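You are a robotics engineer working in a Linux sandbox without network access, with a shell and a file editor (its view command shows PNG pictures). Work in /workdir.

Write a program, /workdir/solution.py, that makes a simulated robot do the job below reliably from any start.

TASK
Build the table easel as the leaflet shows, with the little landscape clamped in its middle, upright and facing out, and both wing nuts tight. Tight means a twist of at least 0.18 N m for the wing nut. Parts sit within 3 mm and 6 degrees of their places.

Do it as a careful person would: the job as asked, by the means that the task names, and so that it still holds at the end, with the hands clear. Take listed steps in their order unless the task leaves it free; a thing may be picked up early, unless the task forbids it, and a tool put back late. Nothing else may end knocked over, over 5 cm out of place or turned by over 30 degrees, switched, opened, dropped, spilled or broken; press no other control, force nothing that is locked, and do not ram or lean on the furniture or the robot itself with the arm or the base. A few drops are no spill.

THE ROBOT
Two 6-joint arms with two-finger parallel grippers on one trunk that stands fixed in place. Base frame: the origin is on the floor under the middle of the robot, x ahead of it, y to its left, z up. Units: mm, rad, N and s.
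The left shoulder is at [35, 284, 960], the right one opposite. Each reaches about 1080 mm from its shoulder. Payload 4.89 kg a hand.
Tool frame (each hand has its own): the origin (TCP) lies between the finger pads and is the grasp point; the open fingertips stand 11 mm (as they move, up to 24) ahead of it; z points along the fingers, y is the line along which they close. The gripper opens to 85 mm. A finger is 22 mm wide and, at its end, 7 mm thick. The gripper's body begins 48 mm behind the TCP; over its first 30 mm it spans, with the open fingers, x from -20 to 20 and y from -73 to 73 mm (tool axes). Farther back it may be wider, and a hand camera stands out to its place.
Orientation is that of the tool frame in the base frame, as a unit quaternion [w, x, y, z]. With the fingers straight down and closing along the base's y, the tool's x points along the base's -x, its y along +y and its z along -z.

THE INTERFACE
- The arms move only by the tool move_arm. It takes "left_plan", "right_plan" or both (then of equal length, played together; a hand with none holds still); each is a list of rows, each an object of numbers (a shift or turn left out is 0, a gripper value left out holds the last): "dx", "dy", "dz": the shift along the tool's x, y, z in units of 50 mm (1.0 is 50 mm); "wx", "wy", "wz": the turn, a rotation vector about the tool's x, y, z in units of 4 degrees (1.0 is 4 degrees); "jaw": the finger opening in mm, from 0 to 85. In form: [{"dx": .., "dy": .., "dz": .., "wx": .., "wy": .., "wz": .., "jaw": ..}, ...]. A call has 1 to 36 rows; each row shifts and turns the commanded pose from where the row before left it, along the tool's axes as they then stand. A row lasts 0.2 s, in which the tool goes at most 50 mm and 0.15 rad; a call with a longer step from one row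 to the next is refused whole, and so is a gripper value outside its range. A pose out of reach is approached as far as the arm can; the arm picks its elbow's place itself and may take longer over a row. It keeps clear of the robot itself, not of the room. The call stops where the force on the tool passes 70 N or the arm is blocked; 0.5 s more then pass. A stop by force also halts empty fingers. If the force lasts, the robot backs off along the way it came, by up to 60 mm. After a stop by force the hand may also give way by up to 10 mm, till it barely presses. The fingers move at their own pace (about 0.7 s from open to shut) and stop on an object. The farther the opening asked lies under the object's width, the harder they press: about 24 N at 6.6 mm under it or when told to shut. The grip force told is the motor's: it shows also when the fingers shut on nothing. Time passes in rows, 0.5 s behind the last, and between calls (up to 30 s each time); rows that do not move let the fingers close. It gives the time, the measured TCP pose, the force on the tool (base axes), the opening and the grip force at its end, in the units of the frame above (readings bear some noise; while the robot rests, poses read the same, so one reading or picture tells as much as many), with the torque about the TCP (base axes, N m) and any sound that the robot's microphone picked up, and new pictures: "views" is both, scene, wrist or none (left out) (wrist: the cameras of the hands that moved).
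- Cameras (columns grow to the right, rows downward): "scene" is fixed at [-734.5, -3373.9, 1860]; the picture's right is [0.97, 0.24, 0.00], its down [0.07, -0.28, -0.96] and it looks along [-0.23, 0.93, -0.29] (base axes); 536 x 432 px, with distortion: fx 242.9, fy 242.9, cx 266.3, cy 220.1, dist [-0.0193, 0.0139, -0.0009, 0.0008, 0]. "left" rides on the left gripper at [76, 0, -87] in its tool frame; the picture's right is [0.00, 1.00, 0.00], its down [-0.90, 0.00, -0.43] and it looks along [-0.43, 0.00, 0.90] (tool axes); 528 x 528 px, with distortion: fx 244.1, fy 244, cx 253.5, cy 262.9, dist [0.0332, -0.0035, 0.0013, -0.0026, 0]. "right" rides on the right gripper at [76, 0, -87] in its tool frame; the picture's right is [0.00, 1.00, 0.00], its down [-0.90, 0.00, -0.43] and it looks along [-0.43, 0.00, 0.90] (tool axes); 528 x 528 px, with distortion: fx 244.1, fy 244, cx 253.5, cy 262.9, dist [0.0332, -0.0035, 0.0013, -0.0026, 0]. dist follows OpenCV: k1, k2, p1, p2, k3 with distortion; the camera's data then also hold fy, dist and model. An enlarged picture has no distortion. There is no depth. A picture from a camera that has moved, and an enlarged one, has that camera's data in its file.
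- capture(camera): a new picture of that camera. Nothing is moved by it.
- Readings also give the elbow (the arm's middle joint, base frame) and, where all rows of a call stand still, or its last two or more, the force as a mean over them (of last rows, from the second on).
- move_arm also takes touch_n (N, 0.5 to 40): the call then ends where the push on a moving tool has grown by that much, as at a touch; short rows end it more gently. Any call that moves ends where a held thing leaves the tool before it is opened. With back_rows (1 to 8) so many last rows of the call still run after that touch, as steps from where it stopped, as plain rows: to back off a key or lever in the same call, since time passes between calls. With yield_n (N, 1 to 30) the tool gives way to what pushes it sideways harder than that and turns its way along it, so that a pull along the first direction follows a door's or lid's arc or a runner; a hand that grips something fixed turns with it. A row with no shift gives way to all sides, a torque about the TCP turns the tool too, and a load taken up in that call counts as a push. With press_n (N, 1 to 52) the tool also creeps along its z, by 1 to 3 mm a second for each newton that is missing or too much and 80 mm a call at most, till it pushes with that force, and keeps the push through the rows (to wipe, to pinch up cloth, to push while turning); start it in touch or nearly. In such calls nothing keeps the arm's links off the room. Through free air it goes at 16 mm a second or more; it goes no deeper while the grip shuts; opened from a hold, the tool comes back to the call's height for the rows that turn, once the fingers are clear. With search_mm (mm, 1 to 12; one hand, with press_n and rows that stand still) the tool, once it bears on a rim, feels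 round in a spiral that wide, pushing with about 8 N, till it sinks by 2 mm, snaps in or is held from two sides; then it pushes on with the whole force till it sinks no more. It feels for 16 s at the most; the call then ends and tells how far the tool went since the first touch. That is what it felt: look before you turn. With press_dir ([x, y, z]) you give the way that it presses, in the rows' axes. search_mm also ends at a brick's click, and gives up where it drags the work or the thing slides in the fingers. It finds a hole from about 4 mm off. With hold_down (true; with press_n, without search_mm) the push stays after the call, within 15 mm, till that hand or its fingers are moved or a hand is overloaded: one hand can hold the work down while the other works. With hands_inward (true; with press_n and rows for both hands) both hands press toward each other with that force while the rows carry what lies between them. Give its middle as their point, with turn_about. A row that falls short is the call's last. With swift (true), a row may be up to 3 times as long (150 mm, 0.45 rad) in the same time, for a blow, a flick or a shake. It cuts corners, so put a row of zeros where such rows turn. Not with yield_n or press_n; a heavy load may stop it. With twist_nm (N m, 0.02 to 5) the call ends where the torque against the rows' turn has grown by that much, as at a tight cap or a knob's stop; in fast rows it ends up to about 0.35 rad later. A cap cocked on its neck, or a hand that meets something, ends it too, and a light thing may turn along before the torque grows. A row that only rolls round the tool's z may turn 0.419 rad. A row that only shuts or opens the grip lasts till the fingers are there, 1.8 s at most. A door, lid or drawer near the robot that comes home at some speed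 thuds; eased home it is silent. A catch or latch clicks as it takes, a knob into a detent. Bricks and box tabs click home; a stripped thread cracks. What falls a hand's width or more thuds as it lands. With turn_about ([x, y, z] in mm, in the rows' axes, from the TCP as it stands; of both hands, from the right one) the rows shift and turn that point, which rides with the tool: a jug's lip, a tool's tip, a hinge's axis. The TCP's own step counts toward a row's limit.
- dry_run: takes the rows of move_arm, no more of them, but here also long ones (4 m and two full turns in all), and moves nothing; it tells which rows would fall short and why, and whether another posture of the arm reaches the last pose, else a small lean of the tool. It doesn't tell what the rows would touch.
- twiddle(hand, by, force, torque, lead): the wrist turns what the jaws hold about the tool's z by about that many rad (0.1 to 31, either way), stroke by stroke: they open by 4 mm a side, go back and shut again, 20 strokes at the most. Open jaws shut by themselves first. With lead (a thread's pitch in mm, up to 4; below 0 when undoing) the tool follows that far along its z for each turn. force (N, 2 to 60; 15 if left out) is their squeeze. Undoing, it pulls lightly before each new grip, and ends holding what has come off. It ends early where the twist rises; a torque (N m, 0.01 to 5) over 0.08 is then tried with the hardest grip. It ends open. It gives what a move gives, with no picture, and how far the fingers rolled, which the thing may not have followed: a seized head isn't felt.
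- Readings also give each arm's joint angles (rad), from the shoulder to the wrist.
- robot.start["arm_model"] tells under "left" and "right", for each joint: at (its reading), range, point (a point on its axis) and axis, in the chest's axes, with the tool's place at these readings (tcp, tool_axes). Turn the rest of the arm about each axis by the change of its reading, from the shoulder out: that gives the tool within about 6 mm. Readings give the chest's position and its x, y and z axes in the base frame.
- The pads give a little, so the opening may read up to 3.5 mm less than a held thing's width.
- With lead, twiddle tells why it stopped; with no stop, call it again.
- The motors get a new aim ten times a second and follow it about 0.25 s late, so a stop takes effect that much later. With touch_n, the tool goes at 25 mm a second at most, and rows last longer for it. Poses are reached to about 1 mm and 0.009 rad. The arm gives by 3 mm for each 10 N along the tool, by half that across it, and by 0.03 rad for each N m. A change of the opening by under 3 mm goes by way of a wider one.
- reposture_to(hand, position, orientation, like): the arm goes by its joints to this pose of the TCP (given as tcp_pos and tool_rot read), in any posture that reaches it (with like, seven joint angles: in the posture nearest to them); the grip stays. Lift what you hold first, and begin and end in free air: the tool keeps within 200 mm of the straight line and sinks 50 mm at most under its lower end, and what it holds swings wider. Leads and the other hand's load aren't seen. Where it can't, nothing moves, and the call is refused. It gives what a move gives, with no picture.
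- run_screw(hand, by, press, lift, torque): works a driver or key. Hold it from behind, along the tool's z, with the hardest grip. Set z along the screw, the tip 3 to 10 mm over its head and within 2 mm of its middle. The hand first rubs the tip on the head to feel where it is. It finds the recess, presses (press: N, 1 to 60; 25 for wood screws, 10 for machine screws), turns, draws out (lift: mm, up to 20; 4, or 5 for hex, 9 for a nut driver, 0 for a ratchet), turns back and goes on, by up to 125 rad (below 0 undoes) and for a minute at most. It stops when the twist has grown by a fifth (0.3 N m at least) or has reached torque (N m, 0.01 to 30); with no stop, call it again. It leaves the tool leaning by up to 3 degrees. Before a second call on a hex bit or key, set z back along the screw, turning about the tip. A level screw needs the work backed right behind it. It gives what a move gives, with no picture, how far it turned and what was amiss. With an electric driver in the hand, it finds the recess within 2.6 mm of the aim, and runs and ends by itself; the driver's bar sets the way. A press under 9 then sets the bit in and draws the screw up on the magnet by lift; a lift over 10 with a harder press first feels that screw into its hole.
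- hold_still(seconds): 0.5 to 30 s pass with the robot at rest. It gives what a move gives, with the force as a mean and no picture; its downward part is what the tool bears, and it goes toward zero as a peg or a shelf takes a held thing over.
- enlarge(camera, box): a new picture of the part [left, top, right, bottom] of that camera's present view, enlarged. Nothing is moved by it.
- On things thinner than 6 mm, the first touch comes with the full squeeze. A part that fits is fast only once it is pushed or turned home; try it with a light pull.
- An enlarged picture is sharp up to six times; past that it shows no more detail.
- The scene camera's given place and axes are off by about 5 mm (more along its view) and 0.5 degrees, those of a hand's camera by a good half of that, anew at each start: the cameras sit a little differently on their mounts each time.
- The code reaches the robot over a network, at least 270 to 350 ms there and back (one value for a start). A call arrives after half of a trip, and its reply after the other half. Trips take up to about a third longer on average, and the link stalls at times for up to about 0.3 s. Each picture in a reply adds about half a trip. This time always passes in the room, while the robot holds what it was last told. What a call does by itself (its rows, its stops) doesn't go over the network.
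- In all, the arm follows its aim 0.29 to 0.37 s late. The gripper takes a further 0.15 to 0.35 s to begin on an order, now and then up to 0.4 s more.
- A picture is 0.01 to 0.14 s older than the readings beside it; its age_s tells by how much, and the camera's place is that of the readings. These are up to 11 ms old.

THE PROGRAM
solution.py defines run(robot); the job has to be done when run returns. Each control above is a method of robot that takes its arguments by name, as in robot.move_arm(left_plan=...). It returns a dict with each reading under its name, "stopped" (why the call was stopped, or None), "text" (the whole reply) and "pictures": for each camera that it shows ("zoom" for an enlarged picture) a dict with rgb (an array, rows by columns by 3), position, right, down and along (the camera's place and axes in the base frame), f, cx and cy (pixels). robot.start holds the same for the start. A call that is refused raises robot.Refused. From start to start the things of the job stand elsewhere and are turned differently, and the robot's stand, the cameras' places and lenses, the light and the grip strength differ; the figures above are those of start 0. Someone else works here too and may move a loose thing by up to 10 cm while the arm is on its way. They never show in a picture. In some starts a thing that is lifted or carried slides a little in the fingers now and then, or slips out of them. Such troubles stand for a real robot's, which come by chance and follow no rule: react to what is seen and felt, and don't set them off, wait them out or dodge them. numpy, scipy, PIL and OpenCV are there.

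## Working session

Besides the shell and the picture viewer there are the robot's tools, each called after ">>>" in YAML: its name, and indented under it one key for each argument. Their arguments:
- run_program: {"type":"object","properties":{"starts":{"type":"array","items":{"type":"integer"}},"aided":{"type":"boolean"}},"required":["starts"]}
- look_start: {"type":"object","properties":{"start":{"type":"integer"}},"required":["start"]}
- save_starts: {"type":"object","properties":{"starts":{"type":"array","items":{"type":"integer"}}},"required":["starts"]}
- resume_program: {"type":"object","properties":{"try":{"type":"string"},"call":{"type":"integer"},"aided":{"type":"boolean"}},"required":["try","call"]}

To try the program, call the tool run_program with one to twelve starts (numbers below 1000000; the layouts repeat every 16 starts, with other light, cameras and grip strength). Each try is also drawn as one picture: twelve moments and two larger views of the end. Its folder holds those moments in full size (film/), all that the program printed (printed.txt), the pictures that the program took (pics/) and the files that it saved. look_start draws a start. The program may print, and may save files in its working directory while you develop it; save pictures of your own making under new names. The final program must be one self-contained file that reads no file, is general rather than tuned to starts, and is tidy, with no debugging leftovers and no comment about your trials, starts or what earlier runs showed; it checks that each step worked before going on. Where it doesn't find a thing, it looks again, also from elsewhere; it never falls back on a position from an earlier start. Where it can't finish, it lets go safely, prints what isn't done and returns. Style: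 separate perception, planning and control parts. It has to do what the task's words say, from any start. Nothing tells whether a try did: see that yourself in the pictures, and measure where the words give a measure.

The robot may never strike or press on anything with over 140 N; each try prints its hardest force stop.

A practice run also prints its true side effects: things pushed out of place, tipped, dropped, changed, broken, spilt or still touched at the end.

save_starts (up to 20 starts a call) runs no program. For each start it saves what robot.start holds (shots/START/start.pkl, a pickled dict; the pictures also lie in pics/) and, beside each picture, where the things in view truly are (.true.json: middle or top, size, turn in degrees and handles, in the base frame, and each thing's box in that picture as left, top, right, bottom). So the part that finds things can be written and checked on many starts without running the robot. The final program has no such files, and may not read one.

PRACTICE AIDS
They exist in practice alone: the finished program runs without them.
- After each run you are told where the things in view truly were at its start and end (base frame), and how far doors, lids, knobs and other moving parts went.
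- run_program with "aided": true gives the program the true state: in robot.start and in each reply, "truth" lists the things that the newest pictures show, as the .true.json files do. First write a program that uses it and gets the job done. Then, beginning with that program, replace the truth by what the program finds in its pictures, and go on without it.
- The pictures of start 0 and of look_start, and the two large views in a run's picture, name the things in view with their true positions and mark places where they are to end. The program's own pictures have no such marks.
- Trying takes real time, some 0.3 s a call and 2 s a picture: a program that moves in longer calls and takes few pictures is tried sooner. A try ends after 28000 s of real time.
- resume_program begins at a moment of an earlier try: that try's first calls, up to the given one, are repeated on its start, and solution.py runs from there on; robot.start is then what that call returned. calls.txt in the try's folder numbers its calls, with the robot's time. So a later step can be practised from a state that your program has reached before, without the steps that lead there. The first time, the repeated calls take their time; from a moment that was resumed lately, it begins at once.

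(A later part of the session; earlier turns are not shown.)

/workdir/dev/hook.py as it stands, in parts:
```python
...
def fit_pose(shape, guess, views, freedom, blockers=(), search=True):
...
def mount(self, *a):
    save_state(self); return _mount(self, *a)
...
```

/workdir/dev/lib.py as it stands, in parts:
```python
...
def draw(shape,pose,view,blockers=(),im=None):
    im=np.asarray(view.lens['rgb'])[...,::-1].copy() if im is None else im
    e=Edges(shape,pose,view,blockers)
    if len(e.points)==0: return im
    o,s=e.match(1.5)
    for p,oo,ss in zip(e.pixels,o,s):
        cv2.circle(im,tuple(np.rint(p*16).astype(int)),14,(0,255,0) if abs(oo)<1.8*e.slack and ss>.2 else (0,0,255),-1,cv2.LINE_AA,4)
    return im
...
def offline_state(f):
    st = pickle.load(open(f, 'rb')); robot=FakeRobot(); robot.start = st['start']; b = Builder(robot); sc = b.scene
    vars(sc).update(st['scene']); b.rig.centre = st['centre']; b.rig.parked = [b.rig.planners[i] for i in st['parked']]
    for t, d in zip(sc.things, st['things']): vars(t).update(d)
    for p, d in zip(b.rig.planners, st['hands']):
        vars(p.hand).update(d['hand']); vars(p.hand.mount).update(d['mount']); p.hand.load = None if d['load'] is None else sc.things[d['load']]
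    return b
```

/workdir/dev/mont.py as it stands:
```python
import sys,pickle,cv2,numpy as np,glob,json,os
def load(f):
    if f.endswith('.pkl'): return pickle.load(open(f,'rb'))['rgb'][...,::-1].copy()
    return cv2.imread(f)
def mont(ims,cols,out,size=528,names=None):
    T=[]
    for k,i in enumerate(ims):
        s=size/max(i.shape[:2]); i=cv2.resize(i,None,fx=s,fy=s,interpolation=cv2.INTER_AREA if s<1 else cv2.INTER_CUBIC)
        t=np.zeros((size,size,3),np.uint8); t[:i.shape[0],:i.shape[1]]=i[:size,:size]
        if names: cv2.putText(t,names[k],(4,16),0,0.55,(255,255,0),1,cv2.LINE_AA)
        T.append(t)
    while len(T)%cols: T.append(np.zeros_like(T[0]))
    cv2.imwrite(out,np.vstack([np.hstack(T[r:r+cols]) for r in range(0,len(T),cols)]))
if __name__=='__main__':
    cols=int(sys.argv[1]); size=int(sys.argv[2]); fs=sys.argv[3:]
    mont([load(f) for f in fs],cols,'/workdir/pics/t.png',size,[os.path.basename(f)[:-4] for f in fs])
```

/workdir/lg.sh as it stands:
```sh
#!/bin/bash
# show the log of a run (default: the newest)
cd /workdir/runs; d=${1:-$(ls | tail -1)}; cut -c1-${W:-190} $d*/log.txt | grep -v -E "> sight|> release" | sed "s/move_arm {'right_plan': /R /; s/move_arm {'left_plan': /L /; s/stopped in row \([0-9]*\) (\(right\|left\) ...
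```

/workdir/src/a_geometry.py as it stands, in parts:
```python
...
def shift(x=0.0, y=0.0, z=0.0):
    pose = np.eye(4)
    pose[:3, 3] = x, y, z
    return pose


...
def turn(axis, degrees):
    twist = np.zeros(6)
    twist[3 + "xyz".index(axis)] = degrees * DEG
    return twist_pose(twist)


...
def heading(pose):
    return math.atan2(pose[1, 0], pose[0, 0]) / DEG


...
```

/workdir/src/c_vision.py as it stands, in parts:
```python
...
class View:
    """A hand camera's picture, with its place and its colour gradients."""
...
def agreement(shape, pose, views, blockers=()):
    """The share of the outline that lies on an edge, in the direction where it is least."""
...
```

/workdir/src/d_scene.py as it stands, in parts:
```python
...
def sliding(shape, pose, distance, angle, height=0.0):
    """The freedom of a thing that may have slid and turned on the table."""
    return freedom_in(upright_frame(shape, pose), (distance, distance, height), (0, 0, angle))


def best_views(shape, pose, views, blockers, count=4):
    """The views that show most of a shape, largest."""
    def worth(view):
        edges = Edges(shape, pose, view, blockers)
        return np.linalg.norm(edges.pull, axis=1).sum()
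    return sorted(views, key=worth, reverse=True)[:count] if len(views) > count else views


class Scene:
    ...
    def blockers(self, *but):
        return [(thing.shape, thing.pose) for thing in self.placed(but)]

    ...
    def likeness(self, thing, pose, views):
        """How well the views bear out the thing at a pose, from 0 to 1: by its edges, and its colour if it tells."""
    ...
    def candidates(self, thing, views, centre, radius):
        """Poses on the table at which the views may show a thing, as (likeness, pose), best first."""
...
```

>>> run_program:
  starts: [5,1,8,12]
  aided: true

```text
start 5: the program ran to its end; ended at 243 s after 91 calls; force stops 0; side effects: te upright0 is still touched; picture: runs/021_start5/film.png
truly, at the start (base frame, mm): easel base middle [696.0, 44.0, 741.0], turned -41.0 degrees; easel upright middle [503.0, 71.0, 727.0], turned -42.0 degrees; easel upright middle [509.0, 207.0, 727.0], turned -40.0 degrees; dark easel ledge middle [573.0, -97.0, 735.0], turned -56.0 degrees; little landscape middle [920.0, -102.0, 791.0], turned -56.0 degrees; pale easel clamp middle [813.0, -145.0, 732.0], turned -50.0 degrees; head rail middle [765.0, -248.0, 727.0], turned -59.0 degrees; wing nut middle [885.0, -262.0, 729.0], turned -13.0 degrees; wing nut middle [751.0, -329.0, 729.0], turned -16.0 degrees; brass thumb nut middle [829.0, -349.0, 735.0], turned -45.0 degrees; leaflet middle [912.0, 263.0, 853.0], turned -47.0 degrees; brass thumb nut middle [866.0, -386.0, 735.0], turned -45.0 degrees; fittings board middle [885.0, -406.0, 728.0], turned -45.0 degrees; fibre washer middle [903.0, -423.0, 739.0], turned -45.0 degrees
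truly, at the end (base frame, mm): easel base middle [553.0, 70.0, 850.0], turned -124.0 degrees; easel upright middle [651.0, 72.0, 982.0], turned -120.0 degrees; easel upright middle [509.0, 207.0, 727.0], turned -40.0 degrees; dark easel ledge middle [573.0, -97.0, 735.0], turned -56.0 degrees; little landscape middle [920.0, -102.0, 791.0], turned -56.0 degrees; pale easel clamp middle [813.0, -145.0, 732.0], turned -50.0 degrees; head rail middle [765.0, -248.0, 727.0], turned -59.0 degrees; wing nut middle [885.0, -262.0, 729.0], turned -13.0 degrees; wing nut middle [751.0, -329.0, 729.0], turned -16.0 degrees; leaflet middle [912.0, 263.0, 853.0], turned -47.0 degrees; canvas holder middle [920.0, -102.0, 730.0], turned -56.0 degrees
<run_path>.Trouble: the base is lost
calls 91 cpu 89 real 382

start 1: the program ran to its end; ended at 509 s after 231 calls; force stops 0; side effects: te upright1 is still touched; picture: runs/021_start1/film.png
truly, at the start (base frame, mm): easel base middle [667.0, 28.0, 741.0], turned -50.0 degrees; easel upright middle [522.0, 99.0, 727.0], turned -44.0 degrees; easel upright middle [504.0, 182.0, 727.0], turned -41.0 degrees; dark easel ledge middle [562.0, -115.0, 735.0], turned -48.0 degrees; little landscape middle [864.0, -86.0, 791.0], turned -42.0 degrees; pale easel clamp middle [847.0, -192.0, 732.0], turned -47.0 degrees; head rail middle [748.0, -216.0, 727.0], turned -44.0 degrees; wing nut middle [827.0, 74.0, 729.0], turned 33.0 degrees; wing nut middle [694.0, -272.0, 729.0], turned 174.0 degrees; leaflet middle [896.0, 240.0, 853.0], turned -39.0 degrees; brass thumb nut middle [829.0, -349.0, 735.0], turned -45.0 degrees
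truly, at the end (base frame, mm): easel base middle [597.0, 110.0, 844.0], turned -120.0 degrees; easel upright middle [522.0, 99.0, 727.0], turned -44.0 degrees; easel upright middle [614.0, 40.0, 983.0], turned -121.0 degrees; dark easel ledge middle [562.0, -115.0, 735.0], turned -48.0 degrees; little landscape middle [865.0, -88.0, 791.0], turned -42.0 degrees; pale easel clamp middle [847.0, -192.0, 732.0], turned -47.0 degrees; head rail middle [748.0, -216.0, 727.0], turned -44.0 degrees; wing nut middle [827.0, 74.0, 729.0], turned 33.0 degrees; wing nut middle [694.0, -272.0, 729.0], turned 174.0 degrees; leaflet middle [896.0, 240.0, 853.0], turned -39.0 degrees; canvas holder middle [864.0, -86.0, 730.0], turned -42.0 degrees
<run_path>.Trouble: the base is lost
calls 231 cpu 107 real 696

start 8: the program ran to its end; ended at 316 s after 125 calls; force stops 0; side effects: te upright1 is still touched; picture: runs/021_start8/film.png
truly, at the start (base frame, mm): easel base middle [524.0, -506.0, 741.0], turned -91.0 degrees; easel upright middle [448.0, -367.0, 727.0], turned -90.0 degrees; easel upright middle [481.0, -297.0, 727.0], turned -99.0 degrees; dark easel ledge middle [325.0, -508.0, 735.0], turned 108.0 degrees; little landscape middle [578.0, -719.0, 791.0], turned -89.0 degrees; pale easel clamp middle [474.0, -724.0, 732.0], turned 87.0 degrees; head rail middle [377.0, -763.0, 727.0], turned -99.0 degrees; wing nut middle [316.0, -820.0, 729.0], turned 18.0 degrees; wing nut middle [302.0, -720.0, 729.0], turned 124.0 degrees; brass thumb nut middle [339.0, -936.0, 735.0], turned -90.0 degrees; brass thumb nut middle [339.0, -883.0, 735.0], turned -90.0 degrees; fibre washer middle [339.0, -988.0, 739.0], turned -90.0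 degrees; fittings board middle [339.0, -963.0, 728.0], turned -90.0 degrees; fibre washer middle [339.0, -1038.0, 739.0], turned -90.0 degrees; orange oil study middle [436.0, -978.0, 776.0], turned -90.0 degrees; green oil study middle [472.0, -978.0, 776.0], turned -90.0 degrees
truly, at the end (base frame, mm): easel base middle [469.0, -394.0, 753.0], turned -87.0 degrees; easel upright middle [447.0, -364.0, 727.0], turned -90.0 degrees; easel upright middle [545.0, -443.0, 987.0], turned 151.0 degrees; dark easel ledge middle [325.0, -508.0, 735.0], turned 108.0 degrees; little landscape middle [587.0, -719.0, 791.0], turned -91.0 degrees; pale easel clamp middle [474.0, -724.0, 732.0], turned 87.0 degrees; head rail middle [377.0, -763.0, 727.0], turned -99.0 degrees; leaflet middle [774.0, -478.0, 853.0], turned -78.0 degrees; canvas holder middle [579.0, -719.0, 730.0], turned -91.0 degrees
<run_path>.Trouble: the base is lost
calls 125 cpu 91 real 452

start 12: the program ran to its end; ended at 88 s after 30 calls; force stops 0; side effects: none; picture: runs/021_start12/film.png
truly, at the start (base frame, mm): easel base middle [687.0, 57.0, 741.0], turned -41.0 degrees; easel upright middle [544.0, 123.0, 727.0], turned -44.0 degrees; easel upright middle [553.0, 218.0, 727.0], turned -46.0 degrees; dark easel ledge middle [589.0, -88.0, 735.0], turned -40.0 degrees; little landscape middle [955.0, -35.0, 791.0], turned -48.0 degrees; pale easel clamp middle [867.0, -150.0, 732.0], turned -48.0 degrees; head rail middle [762.0, -221.0, 727.0], turned -42.0 degrees; wing nut middle [734.0, -307.0, 729.0], turned -133.0 degrees; wing nut middle [845.0, -39.0, 729.0], turned -38.0 degrees; leaflet middle [914.0, 223.0, 853.0], turned -47.0 degrees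; brass thumb nut middle [829.0, -349.0, 735.0], turned -45.0 degrees; brass thumb nut middle [866.0, -387.0, 735.0], turned -45.0 degrees; fittings board middle [885.0, -406.0, 728.0], turned -45.0 degrees; fibre washer middle [903.0, -424.0, 739.0], turned -45.0 degrees
truly, at the end (base frame, mm): easel base middle [687.0, 57.0, 741.0], turned -41.0 degrees; easel upright middle [544.0, 123.0, 727.0], turned -44.0 degrees; easel upright middle [553.0, 218.0, 727.0], turned -46.0 degrees; dark easel ledge middle [589.0, -88.0, 735.0], turned -40.0 degrees; little landscape middle [955.0, -35.0, 791.0], turned -48.0 degrees; pale easel clamp middle [867.0, -150.0, 732.0], turned -48.0 degrees; head rail middle [762.0, -221.0, 727.0], turned -42.0 degrees; wing nut middle [734.0, -307.0, 729.0], turned -133.0 degrees; wing nut middle [845.0, -39.0, 729.0], turned -38.0 degrees
<run_path>.Trouble: not found: canvas
calls 30 cpu 68 real 209
```

```bash
cd /workdir; for s in 5 1 8; do echo "== $s"; grep RESULT runs/021_start$s/log.txt | cut -c8-; done; W=170 ./lg.sh 021_start5 | grep -v EXTRA | grep -B14 -m1 "relocate_easel"; W=170 ./lg.sh 021_start8 | grep -v EXTRA | grep -B14 -m1 "relocate_easel"
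```

```text
== 5
A 0 e [-0.6 -0.9 -0.2  0.2] D nan depth 4.0 [-0.1  0.8 -3.7]
B 1 e [-0.6 -0.9 -0.2  0.2] D 1.8 depth 13.1 [ 1.   0.5 -1.6]
C 1 e [-0.6 -0.9 -0.2  0.2] D 1.8 depth 11.6 [-0.6  1.8  0.4]
A 1 e [ 0.8  0.1 -0.4 -0.3] D nan depth 12.9 [-0.8  1.6  1.1]
B 1 e [ 0.8  0.1 -0.4 -0.3] D 1.1 depth 12.2 [-1.   1.3 -0.7]
C 1 e [ 0.8  0.1 -0.4 -0.3] D 1.6 depth 11.6 [-1.3  1.5  0.8]
A 1 e [ 0.5  1.1  0.2 -0.5] D nan depth 11.7 [-0.7  1.6  2.1]
== 1
A 0 e [-0.6 -0.9 -0.2  0.2] D nan depth -0.7 [-0.8 -0.1  1.2]
B 1 e [-0.6 -0.9 -0.2  0.2] D 2.0 depth 12.3 [-0.5 -2.1 -0.6]
C 1 e [-0.6 -0.9 -0.2  0.2] D 2.2 depth 12.7 [ 1.3 -0.1 -0.8]
A 1 e [ 0.8  0.1 -0.4 -0.3] D nan depth 12.9 [ 1.6 -1.1 -1.1]
B 1 e [ 0.8  0.1 -0.4 -0.3] D 1.8 depth 14.1 [ 1.3 -1.4 -0.8]
C 1 e [ 0.8  0.1 -0.4 -0.3] D 1.9 depth 11.2 [ 2.  -1.6  0.5]
A 1 e [ 0.5  1.1  0.2 -0.5] D nan depth 12.7 [-0.3 -0.1 -0.4]
B 1 e [ 0.5  1.1  0.2 -0.5] D 2.3 depth 12.5 [ 1.9 -0.7  0.1]
C 1 e [ 0.5  1.1  0.2 -0.5] D 2.0 depth 11.8 [ 0.5 -2.2 -0.1]
A 1 e [-0.7  1.1  0.1 -0.7] D nan depth 12.0 [ 2.3 -0.3  0.3]
B 1 e [-0.7  1.1  0.1 -0.7] D 1.8 depth 11.0 [ 0.2 -0.9  1.1]
C 1 e [-0.7  1.1  0.1 -0.7] D 1.5 depth 11.6 [ 1.  -0.4  0.3]
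A 1 e [-0.1 -0.8 -0.4 -0.2] D nan depth 12.5 [1.2 0.4 0.5]
B 1 e [-0.1 -0.8 -0.4 -0.2] D 1.9 depth 12.5 [-0.2  0.3 -0.6]
C 1 e [-0.1 -0.8 -0.4 -0.2] D 2.0 depth 13.2 [0.  0.6 1.4]
A 0 e [-0.5  0.4 -0.  -0.2] D nan depth 0.9 [-2.  -0.4  0.9]
B 1 e [-0.5  0.4 -0.  -0.2] D 1.9 depth 12.0 [ 1.5 -0.5 -0.9]
C 1 e [-0.5  0.4 -0.  -0.2] D 1.8 depth 11.6 [ 1.3 -0.3 -0.1]
A 1 e [ 0.3  0.6 -1.2 -0.1] D nan depth 11.9 [-0.1  0.  -0.9]
B 1 e [ 0.3  0.6 -1.2 -0.1] D 1.2 depth 11.8 [ 0.4 -0.1 -1.3]
C 1 e [ 0.3  0.6 -1.2 -0.1] D 1.2 depth 12.2 [ 1.1 -1.1  0.4]
A 1 e [-0.7 -0.1 -0.9  0. ] D nan depth 12.6 [ 1.8 -1.1 -0.5]
B 1 e [-0.7 -0.1 -0.9  0. ] D 0.9 depth 12.3 [ 2.2  0.2 -0.9]
C 1 e [-0.7 -0.1 -0.9  0. ] D 0.9 depth 11.3 [ 0.3 -1.6 -0.8]
A 1 e [-0.  -0.2 -0.7 -0.2] D nan depth 10.5 [ 0.8 -2.1  0.5]
B 1 e [-0.  -0.2 -0.7 -0.2] D 0.7 depth 10.3 [ 0.8  0.3 -0.1]
C 1 e [-0.  -0.2 -0.7 -0.2] D -0.1 depth 11.0 [ 0.5 -0.7 -0.2]
A 1 e [-0.8 -0.9  0.2 -0.4] D nan depth 11.4 [1.8 0.4 0. ]
== 8
A 1 e [-0.6 -0.9 -0.2  0.2] D nan depth 14.6 [ 1.9  0.7 -1. ]
B 1 e [-0.6 -0.9 -0.2  0.2] D 1.8 depth 12.4 [1.2 0.4 0.5]
C 1 e [-0.6 -0.9 -0.2  0.2] D 1.8 depth 12.7 [ 1.   0.9 -0.7]
A 0 e [ 0.8  0.1 -0.4 -0.3] D nan depth 0.0 [-0.5 -0.4 -0.4]
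B 1 e [ 0.8  0.1 -0.4 -0.3] D 1.4 depth 13.0 [-0.7  1.7  0.4]
C 1 e [ 0.8  0.1 -0.4 -0.3] D 2.1 depth 11.3 [ 0.6  0.1 -0.5]
A 0 e [ 0.5  1.1  0.2 -0.5] D nan depth -0.6 [ 0.1 -0.6  2.5]
B 1 e [ 0.5  1.1  0.2 -0.5] D 1.9 depth 11.2 [0.7 1.4 1. ]
C 1 e [ 0.5  1.1  0.2 -0.5] D 2.1 depth 12.2 [ 2.3  0.8 -0.2]
A 1 e [-0.7  1.1  0.1 -0.7] D nan depth 10.6 [ 0.8 -0.6  2. ]
B 1 e [-0.7  1.1  0.1 -0.7] D 1.9 depth 12.1 [ 1.8 -0.4 -0.1]
C 1 e [-0.7  1.1  0.1 -0.7] D 2.4 depth 11.5 [2.3 0.8 0. ]
 #76 t210 R 4} tcp [640.1 71.9 865.5] F [-0.1 -0.3 0. ] T [0. 3. 3.] gap 19.6 
 #77 t212 R 5} tcp [643.4 91.2 879.8] F [-0.3 -0.1 -0.7] T [-3. -2. 2.] gap 19.6 
 fit upright moved [0. -0. 0.1 -0. -0. 0. ] agree 0.94 vs truth [-0.6 -0.8 1.4] yaw -0.1 tilt 13.9/14
 fit base moved [-1.2 -0.4 -0. 0. 0. 0.1] agree 0.92 vs truth [0.5 -0.6 1.1] yaw -0.3 tilt 0.0/0
 #80 t215 R 2} tcp [641.3 91.3 869. ] F [-0.3 1. -1.8] T [1. 0. 2.] gap 19.6 
 #81 t220 R 20, touch_n: 10.0} tcp [638.9 72.1 851.2] F [-0.7 1.6 2.1] T [15. 8. 9.] gap 19.6 
RESULT A 1 e [0.5 1.1 0.2 -0.5] D nan depth 11.7 [-0.7 1.6 2.1]
 #82 t222 R 4} tcp [638.6 72. 864.8] F [0.5 -0.8 -4. ] T [9. 21. -2.] gap 19.6 
 #83 t224 R 5} tcp [641.6 91.6 879.6] F [0.1 0.2 -3.6] T [18. 20. -4.] gap 19.6 
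 fit upright moved [0.1 2.1 0.5 1.2 -0. 0. ] agree 0.75 vs truth [-0.4 0.3 1.7] yaw 0.1 tilt 14.4/14
 fit upright moved [0.1 3.6 0.8 2.4 -0. 0. ] agree 0.73 vs truth [0.6 1.3 1.5] yaw 0.1 tilt 15.5/14
 fit upright moved [0.1 3.4 0.5 3.1 -0. 0. ] agree 0.72 vs truth [1.7 2.5 0.9] yaw 0.1 tilt 16.1/14
 fit base moved [-1.2 -0.3 0. 0. 0. 0.5] agree 0.33 vs truth [0.4 3.9 -28.9] yaw 0.2 tilt 0.0/11
 fit base moved [0.7 10.5 0. 0. 0. 2.7] agree 0.33 vs truth [8.9 10.8 -28.9] yaw 2.4 tilt 0.0/11
> relocate_easel
 #110 t282 R 5} tcp [518.2 -426.5 879.8] F [-0.1 0.1 -0.2] T [-2. 1. 3.] gap 20.1 
 fit upright moved [0. -0.2 -0.2 -0.1 0. 0. ] agree 0.94 vs truth [-0.3 0.1 0.6] yaw 0.0 tilt 13.6/14
 fit base moved [-1.2 -1.8 0.1 0. 0. -0.2] agree 0.94 vs truth [-0.9 0.5 0.7] yaw -0.5 tilt 0.0/0
 #113 t285 R 2} tcp [513.5 -426.7 868.1] F [-0.4 -0.7 -0.5] T [2. 1. 3.] gap 20.1 
 #114 t288 R 12, touch_n: 2.0} tcp [515.4 -427. 863.8] F [0.3 0. 0.4] T [-2. -3. 2.] gap 20.1 row9: TOUCH 
 #115 t292 R 17, touch_n: 10.0} tcp [499.1 -435.8 851.1] F [2.3 0.8 0. ] T [4. -17. 2.] gap 20.1 
RESULT C 1 e [-0.7 1.1 0.1 -0.7] D 2.4 depth 11.5 [2.3 0.8 0. ]
 #116 t294 R 4} tcp [500.1 -436. 865.3] F [-0.9 0.8 -3.5] T [19. 10. -2.] gap 20.1 
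 #117 t296 R 5} tcp [516.2 -425.9 879.2] F [0.6 0.6 -4.4] T [28. -1. 3.] gap 20.1 
 fit upright moved [0.1 4.2 0.4 2.2 -0. 0. ] agree 0.78 vs truth [0.9 0.2 -0.4] yaw -0.3 tilt 15.4/13
 fit upright moved [0.1 6.4 1.2 3.8 -0. 0. ] agree 0.69 vs truth [2.6 0.2 -0.1] yaw -0.3 tilt 16.8/13
 fit upright moved [0.1 7. 1. 5.7 -0. 0. ] agree 0.73 vs truth [6.1 -0. -1.4] yaw -0.3 tilt 18.5/13
 fit base moved [-0.5 1.5 0.1 0. 0. 0.1] agree 0.36 vs truth [5.6 1.9 -25.2] yaw -0.4 tilt 0.0/10
 fit base moved [-0.6 7.2 0.1 0. 0. 0.7] agree 0.37 vs truth [11.3 1.9 -25.2] yaw 0.2 tilt 0.0/10
> relocate_easel
```

```bash
cd /workdir && cat dev/lib.py; cat dev/d4.py; cat src/d_detect.py; ls data | head -30
```

```text
import sys, glob, json, pickle, time
sys.path.insert(0,'/workdir/dev')
from mont import mont
for f in sorted(glob.glob('/workdir/src/*.py')): exec(compile(open(f).read(),f,'exec'))
np.set_printoptions(precision=2,suppress=True,linewidth=160)
def truth_of(s):
    th={}
    for c in ['left','right','scene']:
        for t in json.load(open(f'/workdir/shots/{s%16}/pics/000_{c}.true.json'))['things']: th[(t['name'],tuple(t['centre']))]=t
    return list(th.values())
def draw(shape,pose,view,blockers=(),im=None):
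    im=np.asarray(view.lens['rgb'])[...,::-1].copy() if im is None else im
    e=Edges(shape,pose,view,blockers)
    if len(e.points)==0: return im
    o,s=e.match(1.5)
    for p,oo,ss in zip(e.pixels,o,s):
        cv2.circle(im,tuple(np.rint(p*16).astype(int)),14,(0,255,0) if abs(oo)<1.8*e.slack and ss>.2 else (0,0,255),-1,cv2.LINE_AA,4)
    return im
def load_survey(s):
    d=pickle.load(open(f'/workdir/data/s{s}.pkl','rb')); st=d['start']; side=d['main']
    m=Mount(pose_from_axes(st['arm_model'][side]['tool_axes'],st[side+'_tcp_pos']),st['pictures'][side])
    return d,m,[View(p,m,85) for p in d['wide']],[View(p,m,85) for p in d['zoom']]
def load_fits(run):
    F=pickle.load(open(f'/workdir/runs/{run}/fits.pkl','rb')); cache={}
    for f in F:
        vs=[]
        for lens,given,corr,col,op in f['views']:
            if id(lens) not in cache:
                m=Mount.__new__(Mount); m.given,m.correction,m.table_colour,m.lens=given,corr,col,lens
                cache[id(lens)]=View(lens,m,op)
            vs.append(cache[id(lens)])
        f['views']=vs; f['shape']=SHAPES[f['kind']]; f['blockers']=[(SHAPES[k],p) for k,p in f['blockers']]
    return F
class FakeRobot: pass
def offline_state(f):
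    st = pickle.load(open(f, 'rb')); robot=FakeRobot(); robot.start = st['start']; b = Builder(robot); sc = b.scene
    vars(sc).update(st['scene']); b.rig.centre = st['centre']; b.rig.parked = [b.rig.planners[i] for i in st['parked']]
    for t, d in zip(sc.things, st['things']): vars(t).update(d)
    for p, d in zip(b.rig.planners, st['hands']):
        vars(p.hand).update(d['hand']); vars(p.hand.mount).update(d['mount']); p.hand.load = None if d['load'] is None else sc.things[d['load']]
    return b
exec(open('/workdir/dev/lib.py').read())
cal=pickle.load(open('/workdir/data/cal.pkl','rb'))
NAMES={'base':'easel base','upright':'easel upright','ledge':'dark easel ledge','canvas':'little landscape','clamp':'pale easel clamp','rail':'head rail','nut':'wing nut','leaflet':'leaflet'}
ims=[]
for s in map(int,sys.argv[1:]):
    d,m,w,z=load_survey(s); m.correction=cal[s][0]; base=cal[s][1]; tr=truth_of(s)
    m.table_colour=table_colour(w,base[:3,3],720); sc=Scene(1000); sc.table=base[2,3]; sc.base.pose=base; t0=time.time(); print(s,end=' ')
    for th in sc.things[1:]:
        if th.kind=='holder': th.pose=sc.canvas.pose@shift(z=-6); continue
        c=sc.candidates(th,w,base[:3,3],520)
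        T=[t for t in tr if t['name']==NAMES[th.kind]]
        def err(p):
            th.pose=p
            if not T: return '?'
            mid=apply(p,(th.shape.corners.min(0)+th.shape.corners.max(0))/2)
            t=min(T,key=lambda t:np.linalg.norm(t['centre'][:2]-mid[:2])); dd=np.linalg.norm(t['centre'][:2]-mid[:2])
            return 'X' if dd>15 else '%.0f/%.0f'%(dd,(heading(p)-t['yaw']+90)%360-90)
        print(th.kind[:3],' '.join('%.2f:%s'%(a,err(p)) for a,p in c[:3 if th.kind=='nut' else 2]),end=' | ')
        th.pose=c[0][1] if c else None
    sc.map_clutter(w); print(round(time.time()-t0))
    g=Ground(base[:3,3],560)
    rgb=np.dstack([g.fused(w,728,[np.float32(v.lens['rgb'][...,c]) for v in w]) for c in (2,1,0)]).astype(np.uint8).copy()
    for p in sc.clutter.data: cv2.circle(rgb,tuple(np.int32((p[:2]-g.xy[0,0])/g.cell)),0,(255,255,255),-1)
    for th in sc.placed():
        for p in apply(th.pose,th.shape.points): cv2.circle(rgb,tuple(np.int32((p[:2]-g.xy[0,0])/g.cell)),0,(255,0,0),-1)
    ims.append(rgb[::-1])
mont(ims,4,'/workdir/pics/t%s.png'%sys.argv[1],448)


# ======================================================================================
# Perception, part 2: finding things on the table, and calibrating a camera on them.
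# ======================================================================================

def ramp(value, low, high):
    return np.clip((value - low) / (high - low), 0, 1)


def hues(view):
    """How much redder and how much bluer than the table each pixel is, as logarithms."""
    return cv2.split(view.chroma - view.mount.table_colour)


def brassy(view):
    red, blue = hues(view)
    return ramp(blue + 1.5 * np.maximum(red - 0.05, 0), -0.15, -0.5) * ramp(red, -0.3, -0.2)


def papery(view):
    red, blue = hues(view)
    return ramp(blue - red, 0.18, 0.32) * ramp(red, -0.45, -0.35) * ramp(view.lab[..., 0], 25, 40)


def painted(view):
    """The blues and greens of the landscape, which neither wood nor bare canvas has."""
    return ramp(hues(view)[0], -0.3, -0.42)


def vivid(view):
    """Colours far from the line on which those of paper and of all woods lie."""
    red, blue = hues(view)
    along = np.clip(0.6 * red - 0.8 * blue, -0.35, 0.25)
    return ramp(np.hypot(red - 0.6 * along, blue + 0.8 * along), 0.15, 0.3)


class Ground:
    """A square grid over the table, onto which pictures are laid at a chosen height."""

    def __init__(self, centre, radius, cell=2.5):
        self.cell = cell
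        steps = np.arange(-radius, radius, cell)
        self.xy = np.stack(np.meshgrid(steps, steps), axis=-1) + centre[:2]

    def level(self, z):
        return np.dstack([self.xy, np.full(self.xy.shape[:2], z)])

    def laid(self, view, z, image):
        """An image of the view as it falls on the level z, and how well each cell is seen."""
        local = apply(inv(view.pose), self.level(z))
        pixels = project(view.lens, local)
        steepness = np.maximum(view.eye[2] - z, 0) / np.linalg.norm(local, axis=2)
        return sample(image, pixels), sample(view.clear, pixels) * (local[..., 2] > 20) * steepness ** 3

    def fused(self, views, z, images, blockers=()):
        """The mean of the views' images on a level, leaving out what the blockers hide."""
        total, weights = 0.0, 0.03
        for view, image in zip(views, images):
            values, weight = self.laid(view, z, image)
            weight = weight * (1 - self.laid(view, z, view.covered(blockers))[0])
            total, weights = total + weight * values, weights + weight
        return np.float32(total / weights)

    def edge_field(self, views, z):
        """How edge-like the views find each cell on a level: a complex number at twice the edge's angle."""
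        total, weights = 0.0, 0.1
        for view in views:
            lab, weight = self.laid(view, z, view.lab)
            slope = cv2.Sobel(lab, cv2.CV_32F, 1, 0, scale=1 / 8) + 1j * cv2.Sobel(lab, cv2.CV_32F, 0, 1, scale=1 / 8)
            field = -(slope ** 2).sum(axis=2)
            total, weights = total + weight * field / (np.abs(field) + 9.0), weights + weight
        return ndimage.gaussian_filter(np.complex64(total / weights), 0.6)

    def mean_under(self, image, offsets, yaw):
        """For each cell, the image's mean over these offsets (mm) from it, turned by the yaw."""
        cells = np.rint(apply(turn("z", yaw), offsets)[:, :2] / self.cell).astype(int)
        pad, size = np.abs(cells).max(), len(image)
        padded, total = np.pad(image, pad), np.zeros_like(image)
        for column, row in cells + pad:
            total += padded[row:row + size, column:column + size]
        return total / len(cells)

    def best_places(self, score_at, yaws, z, count):
        """The poses at the highest local maxima of a score over cells and yaws."""
        best, best_yaw = np.zeros(self.xy.shape[:2], np.float32), np.zeros(self.xy.shape[:2])
        for yaw in yaws:
            score = score_at(yaw)
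            best_yaw[score > best] = yaw
            best = np.maximum(best, score)
        tops = np.argwhere((best >= ndimage.maximum_filter(best, round(60 / self.cell))) & (best > 0))
        tops = [tuple(top) for top in tops[np.argsort(-best[tuple(tops.T)])[:count]]]
        return [shift(*self.xy[top], z) @ turn("z", best_yaw[top]) for top in tops]


def table_height(views, centre):
    """The level on which two views agree best."""
    ground = Ground(centre, 350, 3.0)
    levels = np.arange(450.0, min(view.eye[2] for view in views) - 200, 4.0)
    scores = []
    for z in levels:
        (a, seen_a), (b, seen_b) = (ground.laid(view, z, view.lab) for view in views)
        a, b = (np.tanh((lab - cv2.GaussianBlur(lab, (0, 0), 2.0)) / 1.5) for lab in (a, b))
        both = cv2.erode(np.float32(np.minimum(seen_a, seen_b) > 0.2), np.ones((9, 9)))[..., None]
        scores.append((a * b * both).sum() / math.sqrt((a * a * both).sum() * (b * b * both).sum() + 1e5))
    return levels[np.argmax(scores)]


def outline_places(shape, rest, yaws, views, ground, table, count):
    """Places on the table where the top edges of a shape, resting so, lie on edges of the views."""
    points, tangents = apply(rest, shape.points), shape.tangents @ rest[:3, :3].T
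    top = points[:, 2].max()
    sides = []
    for axis in (0, 1):
        edge = points[(points[:, 2] > top - 3.0) & (np.abs(tangents[:, axis]) > 0.9)]
        edge = edge[np.unique(np.rint(edge[:, :2] / np.roll((7.0, 2.0), axis)), axis=0, return_index=True)[1]]
        sides += [(1 - 2 * axis, edge[side * edge[:, 1 - axis] > 0]) for side in (-1, 1)]
    field = ground.edge_field(views, table + top)

    def score_at(yaw):
        along = np.float32((field * np.complex64(np.exp(-2j * yaw * DEG))).real)
        return math.prod(ground.mean_under(np.maximum(sign * along, 0), edge, yaw) + 0.02 for sign, edge in sides)

    return ground.best_places(score_at, yaws, table, count)


def patch_places(image, inside, outsides, yaws, ground, table, count):
    """Places on the table where an image is high on the inside points and low on each group outside."""
    def score_at(yaw):
        around = [ground.mean_under(image, points, yaw) for points in outsides]
        return ground.mean_under(image, inside, yaw) - np.max(around, axis=0) - 0.05

    return ground.best_places(score_at, yaws, table, count)


def nut_places(views, ground, table, count, blockers):
    image = ground.fused(views, table + 9, map(brassy, views), blockers)
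    inside = np.vstack([circle((0, 0, 0), 5, 8), box_corners((-15, -12, -9, 9, 12, 15), (0,), (0,))])
    outsides = [box_corners((-4, 0, 4), (-10.5, 10.5), (0,)), circle((0, 0, 0), 28, 12)]
    return patch_places(image, inside, outsides, range(0, 180, 15), ground, table, count)


def leaflet_places(views, ground, table, count, blockers):
    image = ground.fused(views, table, map(papery, views), blockers)
    along = np.linspace(-200, 200, 21)
    front = box_corners(along, (-106,), (0,))
    outsides = [np.vstack([front[::2], box_corners((-240, -222, 222, 240), (-90, -80), (0,))]), front]
    inside = box_corners(along, (-88, -62), (0,))
    return patch_places(image, inside, outsides, range(0, 360, 3), ground, table, count)


def table_colour(views, centre, table):
    """The commonest chroma on the table around a point."""
    laid = [Ground(centre, 200, 5.0).laid(view, table, view.chroma) for view in views]
    return np.median(np.vstack([chroma[weight > 0.05] for chroma, weight in laid]), axis=0)


def vivid_patches(views, ground, table, blockers):
    """Points of the table that large things of vivid colours stand on or hide: other people's things."""
    coloured = np.uint8(ground.fused(views, table + 20, map(vivid, views), blockers) > 0.4)
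    labels, count = ndimage.label(cv2.dilate(coloured, np.ones((round(28 / ground.cell),) * 2)))
    mask = np.zeros_like(coloured)
    for label in range(1, count + 1):
        cells = np.argwhere((labels == label) & (coloured > 0))[:, ::-1]
        if len(cells) * ground.cell ** 2 > 2500:
            cv2.fillConvexPoly(mask, cv2.convexHull(np.int32(cells)), 1)
    return ground.xy[mask > 0]


def colour_share(test, pose, points, views, blockers):
    """How much of a colour the views show at these points of a thing, or None if they hardly show them."""
    total = weights = 0.0
    for view in views:
        spots = apply(pose, points)
        pixels = view.pixels(spots[view.shows(spots, blockers)])
        if len(pixels) > 2:
            breadth = np.linalg.svd(pixels - pixels.mean(axis=0), compute_uv=False).min()
            total, weights = total + breadth * sample(test(view), pixels[None]).mean(), weights + breadth
    return total / weights if weights > 0.02 * np.linalg.norm(np.ptp(points, axis=0)) else None


def calibrate(mount, shape, pose, views, freedom, blockers=()):
    """Correct a camera's mount so that all its views show the shape at one pose. Returns that pose."""
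    spread = np.r_[np.full(3, 4.0), np.full(3, 0.3 * DEG)]
    loose = freedom_in(np.eye(4), (5, 5, 5), (0.4, 0.4, 0.8))
    seen_at = [fit_pose(shape, pose, [view], loose, blockers) for view in views]
    size = 6 + freedom.shape[1]
    for reach in (2.0, 3.0, 2.5, 2.0, 1.5):
        matrix, vector = np.eye(size), np.r_[-pose_twist(mount.correction) / spread, np.zeros(size - 6)]
        for view, own in zip(views, seen_at):
            for edges in visible_edges(shape, own, [view], blockers):
                offsets, scores = edges.match(reach)
                found = edges.pixels + offsets[:, None] * edges.normals
                misses = ((found - view.pixels(apply(pose, edges.points))) * edges.normals).sum(axis=1)
                local = inv(view.pose) @ pose
                pull = edges.pull @ local[:3, :3].T
                slopes = np.c_[-np.c_[pull, np.cross(apply(local, edges.points), pull)] * spread,
                               edges.slopes @ freedom]
                weighted = slopes.T * robust_weights(offsets, scores, edges, reach) * 0.12
                matrix, vector = matrix + weighted @ slopes, vector + weighted @ misses
        step = np.linalg.solve(matrix, vector)
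        mount.correction = mount.correction @ twist_pose(step[:6] * spread)
        pose = pose @ twist_pose(freedom @ step[6:])
        seen_at = [pose] * len(views)
    return pose
cal.pkl
s0.pkl
s1.pkl
s10.pkl
s11.pkl
s12.pkl
s13.pkl
s2.pkl
s3.pkl
s4.pkl
s5.pkl
s6.pkl
s7.pkl
s8.pkl
s9.pkl
scene0.pkl
scene1.pkl
scene10.pkl
scene11.pkl
scene12.pkl
scene13.pkl
scene2.pkl
scene3.pkl
scene4.pkl
scene5.pkl
scene6.pkl
scene7.pkl
scene8.pkl
scene9.pkl
```

```bash
cd /workdir && cat src/c_vision.py
```

```text
# ======================================================================================
# Perception, part 1: pictures, and fitting a shape's edges to them.
# ======================================================================================

def fingertip_reach(opening):
    """How far the fingertips stand ahead of the TCP; they swing forward as they shut."""
    swing = math.asin(opening / 114.3 - 0.087)
    return 11.0 + 53.5 * (math.cos(swing) - math.cos(41 * DEG))


def gripper_shape(opening):
    """What of the gripper can come between its own camera and the work, in the tool frame."""
    shape = Shape()
    tip, pad = fingertip_reach(opening), opening / 2
    shape.solid(box_corners((-20, 20), (-36, 36), (-100, -48)))
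    for side in (-1, 1):
        shape.solid(np.vstack([box_corners((-11, 11), (side * pad, side * (pad + 7)), (tip,)),
                               box_corners((-11, 11), (side * pad, side * (pad + 14)), (tip - 8, tip - 38))]))
        shape.solid(np.vstack([box_corners((-19, 19), (side * pad, side * (pad + 30)), (tip - 36,)),
                               box_corners((-19, 19), (side * 6, side * 72), (-80,))]))
    return shape


class Mount:
    """Where a hand's camera sits: as the robot gives it, and the correction found for it."""

    def __init__(self, tool, picture):
        self.given = inv(tool) @ self.given_pose(picture)
        self.correction = np.eye(4)
        self.lens = picture
        self.table_colour = None

    @staticmethod
    def given_pose(picture):
        return pose_from_axes([picture["right"], picture["down"], picture["along"]], picture["position"])

    @property
    def camera(self):
        return self.given @ self.correction


def project(lens, local):
    """Pixels of points given in the camera's frame."""
    depth = np.maximum(local[..., 2], 1.0)
    x, y = local[..., 0] / depth, local[..., 1] / depth
    if "dist" in lens:
        k1, k2, p1, p2, k3 = lens["dist"]
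        r2 = np.minimum(x * x + y * y, 4.0)
        gain = 1 + r2 * (k1 + r2 * (k2 + r2 * k3))
        x, y = (x * gain + 2 * p1 * x * y + p2 * (r2 + 2 * x * x),
                y * gain + p1 * (r2 + 2 * y * y) + 2 * p2 * x * y)
    return np.stack([lens["f"] * x + lens["cx"], lens.get("fy", lens["f"]) * y + lens["cy"]], axis=-1)


def sample(image, pixels):
    pixels = pixels.astype(np.float32)
    return cv2.remap(image, pixels[..., 0], pixels[..., 1], cv2.INTER_LINEAR, borderMode=cv2.BORDER_REPLICATE)


class View:
    """A hand camera's picture, with its place and its colour gradients."""

    def __init__(self, picture, mount, opening):
        self.lens, self.mount = picture, mount
        self.tool = Mount.given_pose(picture) @ inv(mount.given)
        self.gripper = gripper_shape(opening)
        self.lab = cv2.cvtColor(np.asarray(picture["rgb"], np.float32) / 255, cv2.COLOR_RGB2LAB)
        smooth = cv2.GaussianBlur(self.lab, (0, 0), 0.8)
        self.gx = cv2.Sobel(smooth, cv2.CV_32F, 1, 0, scale=1 / 8)
        self.gy = cv2.Sobel(smooth, cv2.CV_32F, 0, 1, scale=1 / 8)

    @property
    def pose(self):
        return self.tool @ self.mount.camera

    @property
    def eye(self):
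        return self.pose[:3, 3]

    def chroma(self):
        logs = np.log(cv2.GaussianBlur(np.float32(self.lens["rgb"]), (0, 0), 0.6) + 8)
        return logs[..., ::2] - logs[..., 1:2]

    def clear(self):
        """A mask of the pixels that the gripper leaves free."""
        mask = np.pad(1 - self.covered([(self.gripper, self.tool)])[1:-1, 1:-1], 1)
        return cv2.erode(mask, np.ones((7, 7)))

    def covered(self, blockers):
        """A mask of the pixels that show these (shape, pose) pairs."""
        mask = np.zeros(self.lab.shape[:2], np.float32)
        for shape, pose in blockers:
            for solid in shape.solids:
                corners = np.clip(self.pixels(apply(pose, solid.corners)), -2e4, 2e4)
                cv2.fillConvexPoly(mask, cv2.convexHull(np.rint(corners).astype(np.int32)), 1)
        return mask

    def pixels(self, points):
        return project(self.lens, apply(inv(self.pose), points))

    def shows(self, points, blockers=()):
        """Which points lie in the picture, clear of the gripper and of the (shape, pose) blockers."""
        local = apply(inv(self.pose), points)
        pixels = project(self.lens, local)
        height, width = self.lab.shape[:2]
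        seen = (local[:, 2] > 20) & (pixels > 4).all(axis=1) & (pixels < (width - 5, height - 5)).all(axis=1)
        for shape, pose, margin in [(self.gripper, self.tool, 1.0)] + [(s, p, -0.3) for s, p in blockers]:
            back = inv(pose)
            seen[seen] = ~shape.hides(apply(back, points[seen]), apply(back, self.eye), margin)
        return seen


class Edges:
    """A shape's visible edge points in one view, and how edge-like the picture is across each."""

    CONTRAST = 1.5
    BEVEL = 0.3    # mm by which an edge may seem to lie off, however close the view

    def __init__(self, shape, pose, view, blockers=()):
        self.view = view
        points, tangents, weights = shape.outline(apply(inv(pose), view.eye))
        seen = view.shows(apply(pose, points), blockers)
        points, tangents, weights = points[seen], tangents[seen], weights[seen]
        pixels = view.pixels(apply(pose, points))
        along = view.pixels(apply(pose, points + 0.1 * tangents)) - pixels
        self.points, self.pixels = points, pixels
        self.normals = unit(along)[:, ::-1] * (1, -1)
        self.weights = weights * self.distinct(tangents)
        steps = [view.pixels(apply(pose, points + 0.1 * axis)) - pixels for axis in np.eye(3)]
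        self.pull = np.stack([(step * self.normals).sum(axis=1) / 0.1 for step in steps], axis=1)
        self.slopes = np.c_[self.pull, np.cross(points, self.pull)]
        scale = np.median(np.linalg.norm(self.pull, axis=1)) if len(points) else 0.0
        self.slack = max(1.0, self.BEVEL * scale)
        self.trust = 1 / (1 + 4 * (self.BEVEL * scale) ** 2)

    def distinct(self, tangents):
        """Less weight for edges that nearly fall together in the picture, as they blur each other."""
        weights = np.ones(len(self.points))
        if len(weights) > 1:
            a, b = cKDTree(self.pixels).query_pairs(9, output_type="ndarray").T
            across = np.abs(((self.pixels[a] - self.pixels[b]) * self.normals[a]).sum(axis=1))
            apart = np.linalg.norm(np.cross(self.points[a] - self.points[b], tangents[a]), axis=1)
            close = (np.abs((self.normals[a] * self.normals[b]).sum(axis=1)) > 0.95) & (across < 3) & (apart > 1.2)
            weights[a[close]] = weights[b[close]] = 0.3
        return weights

    def strength(self, reach):
        """Gradient across the edge, less that along it, from -reach to reach pixels off each point."""
        offsets = np.arange(-reach, reach + 1)
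        spots = self.pixels[:, None] + offsets[:, None] * self.normals[:, None]
        tangent = (self.normals[:, ::-1] * (1, -1))[:, None]
        gx, gy = (sum(sample(g, spots + k * tangent) for k in (-1.5, 0, 1.5)) / 3
                  for g in (self.view.gx, self.view.gy))
        nx, ny = self.normals[:, 0, None, None], self.normals[:, 1, None, None]
        across = np.linalg.norm(gx * nx + gy * ny, axis=2)
        return np.maximum(across - np.linalg.norm(gy * nx - gx * ny, axis=2), 0)

    def peaks(self, reach):
        """Offsets (pixels) and scores (0 to 1) of the sharp edges across each point."""
        strength = self.strength(reach + 3)
        far_before, before, middle, after, far_after = (
            strength[:, 3 + k:strength.shape[1] - 3 + k] for k in (-3, -1, 0, 1, 3))
        height = np.maximum(middle - 0.8 * np.minimum(far_before, far_after), 0)
        scores = np.where((middle >= before) & (middle > after), height / (height + self.CONTRAST), 0)
        fine = 0.5 * (before - after) / np.minimum(before + after - 2 * middle, -1e-6)
        return np.arange(-reach, reach + 1) + np.clip(fine, -0.5, 0.5), scores

    def match(self, spread):
        """For each point the offset of the likeliest edge within about the spread, and its score."""
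        spread *= self.slack
        offsets, scores = self.peaks(math.ceil(2 * spread))
        best = (scores * np.exp(-0.5 * (offsets / spread) ** 2)).argmax(axis=1)
        rows = np.arange(len(best))
        return offsets[rows, best], scores[rows, best]


def visible_edges(shape, pose, views, blockers):
    edges = [Edges(shape, pose, view, blockers) for view in views]
    return [e for e in edges if len(e.points)]


def search_pose(shape, pose, views, freedom, blockers):
    """Coarse step: of many poses drawn from the freedom, the one with most edges under the outline."""
    random = np.random.default_rng(0)
    tables = []
    for edges in visible_edges(shape, pose, views, blockers):
        slopes = edges.slopes @ freedom
        spread = np.linalg.norm(slopes, axis=1)
        reach = int(np.clip(3 * np.percentile(spread, 80), 4, 120))
        tables.append((slopes, edges.peaks(reach)[1], edges.weights, reach, np.median(spread)))
    best = np.zeros((1, freedom.shape[1]))
    for scatter in (1.2, 0.4, 0.15):
        draws = np.repeat(best, 2400 // len(best), axis=0)
        draws = np.vstack([best, draws + scatter * random.normal(size=draws.shape)])
        total = np.zeros(len(draws))
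        for slopes, scores, weights, reach, spread in tables:
            width = max(1.0, 0.15 * scatter * spread)
            bump = -0.3 * (np.arange(-math.ceil(2 * width), math.ceil(2 * width) + 1) / width) ** 2
            wide = np.maximum(ndimage.grey_dilation(scores, structure=0.5 * bump[None]), 0)
            columns = np.clip(np.rint(draws @ slopes.T).astype(int) + reach, 0, 2 * reach)
            total += wide[np.arange(len(wide)), columns] @ weights
        total *= 1 - 0.006 * (draws ** 2).sum(axis=1)
        best = draws[np.argsort(-total)[:24]]
    return best[0]


def robust_weights(offsets, scores, edges, spread):
    return edges.trust * edges.weights * scores ** 2 / (1 + (2 * offsets / spread / edges.slack) ** 2) ** 2


def fit_pose(shape, guess, views, freedom, blockers=(), search=True):
    """The pose near the guess at which the shape's edges lie on those of the pictures.

    The columns of freedom are the twists (in the shape's frame) by which the guess may be off.
    """
    amount = search_pose(shape, guess, views, freedom, blockers) if search else np.zeros(freedom.shape[1])
    for spread in (4.0, 3.0, 2.0, 1.5, 1.2):
        matrix, vector = np.eye(len(amount)), -amount
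        for edges in visible_edges(shape, guess @ twist_pose(freedom @ amount), views, blockers):
            offsets, scores = edges.match(spread)
            slopes = edges.slopes @ freedom
            weighted = slopes.T * robust_weights(offsets, scores, edges, spread)
            matrix, vector = matrix + weighted @ slopes, vector + weighted @ offsets
        amount = amount + np.linalg.solve(matrix, vector)
    return guess @ twist_pose(freedom @ amount)


def agreement(shape, pose, views, blockers=()):
    """The share of the outline that lies on an edge, in the direction where it is least."""
    total, found = 1e-3 * np.eye(2), np.zeros((2, 2))
    for edges in visible_edges(shape, pose, views, blockers):
        offsets, scores = edges.match(1.5)
        hit = np.clip(scores / 0.3, 0, 1) * (np.abs(offsets) < 1.8 * edges.slack)
        total = total + (edges.normals.T * edges.weights) @ edges.normals
        found = found + (edges.normals.T * edges.weights * hit) @ edges.normals
    return np.linalg.eigvals(np.linalg.solve(total + 2 * np.eye(2), found)).real.min()


def freedom_in(frame, shifts, turns):
    """Freedom for fit_pose: shifts (mm) and turns (degrees) along the axes of a frame on the shape."""
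    axes, origin = frame[:3, :3].T, frame[:3, 3]
    columns = [np.r_[axis, 0, 0, 0] * size for axis, size in zip(axes, shifts) if size]
    columns += [np.r_[np.cross(origin, axis), axis] * size * DEG for axis, size in zip(axes, turns) if size]
    return np.array(columns).T
```

```bash
cd /workdir && cat runs/021_start12/pics/009_right.json 2>/dev/null | head -c 700 || true; ls runs/021_start12/pics | tr '\n' ' '; cat >> dev/lib.py <<'EOF'
from PIL import Image
def run_views(run, b, lo=1, hi=10**6, zoom=False):
    out=[]
    for f in sorted(glob.glob(f'/workdir/runs/{run}/pics/*.png')):
        n,cam=f.split('/')[-1][:-4].split('_')[:2]
        if not lo<=int(n)<=hi or cam not in ('left','right'): continue
        j=json.load(open(f[:-4]+'.json')); j['rgb']=np.array(Image.open(f).convert('RGB'))
        hand=b.rig.planners[cam=='right'].hand
        j={**hand.mount.lens, **j}
        v=View(j,hand.mount,85); v.n=int(n); out.append(v)
    return out
EOF
```

```text
{"position": [588.0, -151.7, 1169.0], "right": [1.0, -0.0005, 0.003], "down": [-0.0016, -0.9048, 0.4257], "along": [0.0026, -0.4257, -0.9048], "f": 244.1, "cx": 253.5, "cy": 262.9, "fy": 244.0, "dist": [0.0332, -0.0035, 0.0013, -0.0026, 0], "model": "radial", "age_s": 0.053}000_left.json 000_left.png 000_right.json 000_right.png 000_scene.json 000_scene.png 004_right.json 004_right.png 006_right.json 006_right.png 009_right.json 009_right.png 013_right.json 013_right.png 016_right.json 016_right.png 018_right.json 018_right.png 022_right.json 022_right.png 023_zoom.json 023_zoom.png 026_right.json 026_right.png 027_zoom.json 027_zoom.png 031_right.json 031_right.png 032_zoom.json 032_zoom.png 035_right.json 035_right.png 036_zoom.json 036_zoom.png 039_right.json 039_right.png 040_zoom.json 040_zoom.png 
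```

```bash
cd /workdir && export OMP_NUM_THREADS=1 && cat > dev/x.py <<'EOF'
exec(open('/workdir/dev/lib.py').read())
run='021_start12'
b=offline_state(f'/workdir/runs/{run}/state_30.pkl'); sc=b.scene
V=run_views(run,b); print(len(V))
sc.canvas.pose=None
c=sc.candidates(sc.canvas,V,np.r_[b.rig.centre[:2],sc.table],560)
for a,p in c: print(round(a,2),p[:3,3],heading(p))
tp=shift(955,-35,726)@turn('z',-48)
for f in (0,180):
    p=tp@turn('z',f); bl=sc.blockers(sc.canvas)
    p=fit_pose(sc.canvas.shape,p,best_views(sc.canvas.shape,p,V,bl),sliding(sc.canvas.shape,p,3,1.5),bl)
    print(f,p[:3,3],sc.likeness(sc.canvas,p,V),agreement(sc.canvas.shape,p,best_views(sc.canvas.shape,p,V,bl),bl))
print(b.rig.centre)
mont([draw(sc.canvas.shape,tp,v) for v in V],4,'/workdir/pics/t.png',400)
EOF
python3 dev/x.py
```

```text
11
0.17 [811.91 -75.94 725.64] -47.81552714454599
0 [956.27 -35.55 726.  ] 0.8378097025346547 0.8378097025346547
180 [956.27 -35.55 726.  ] 0.6702477628435892 0.8378097035544865
[589.   -13.45 981.75]
```

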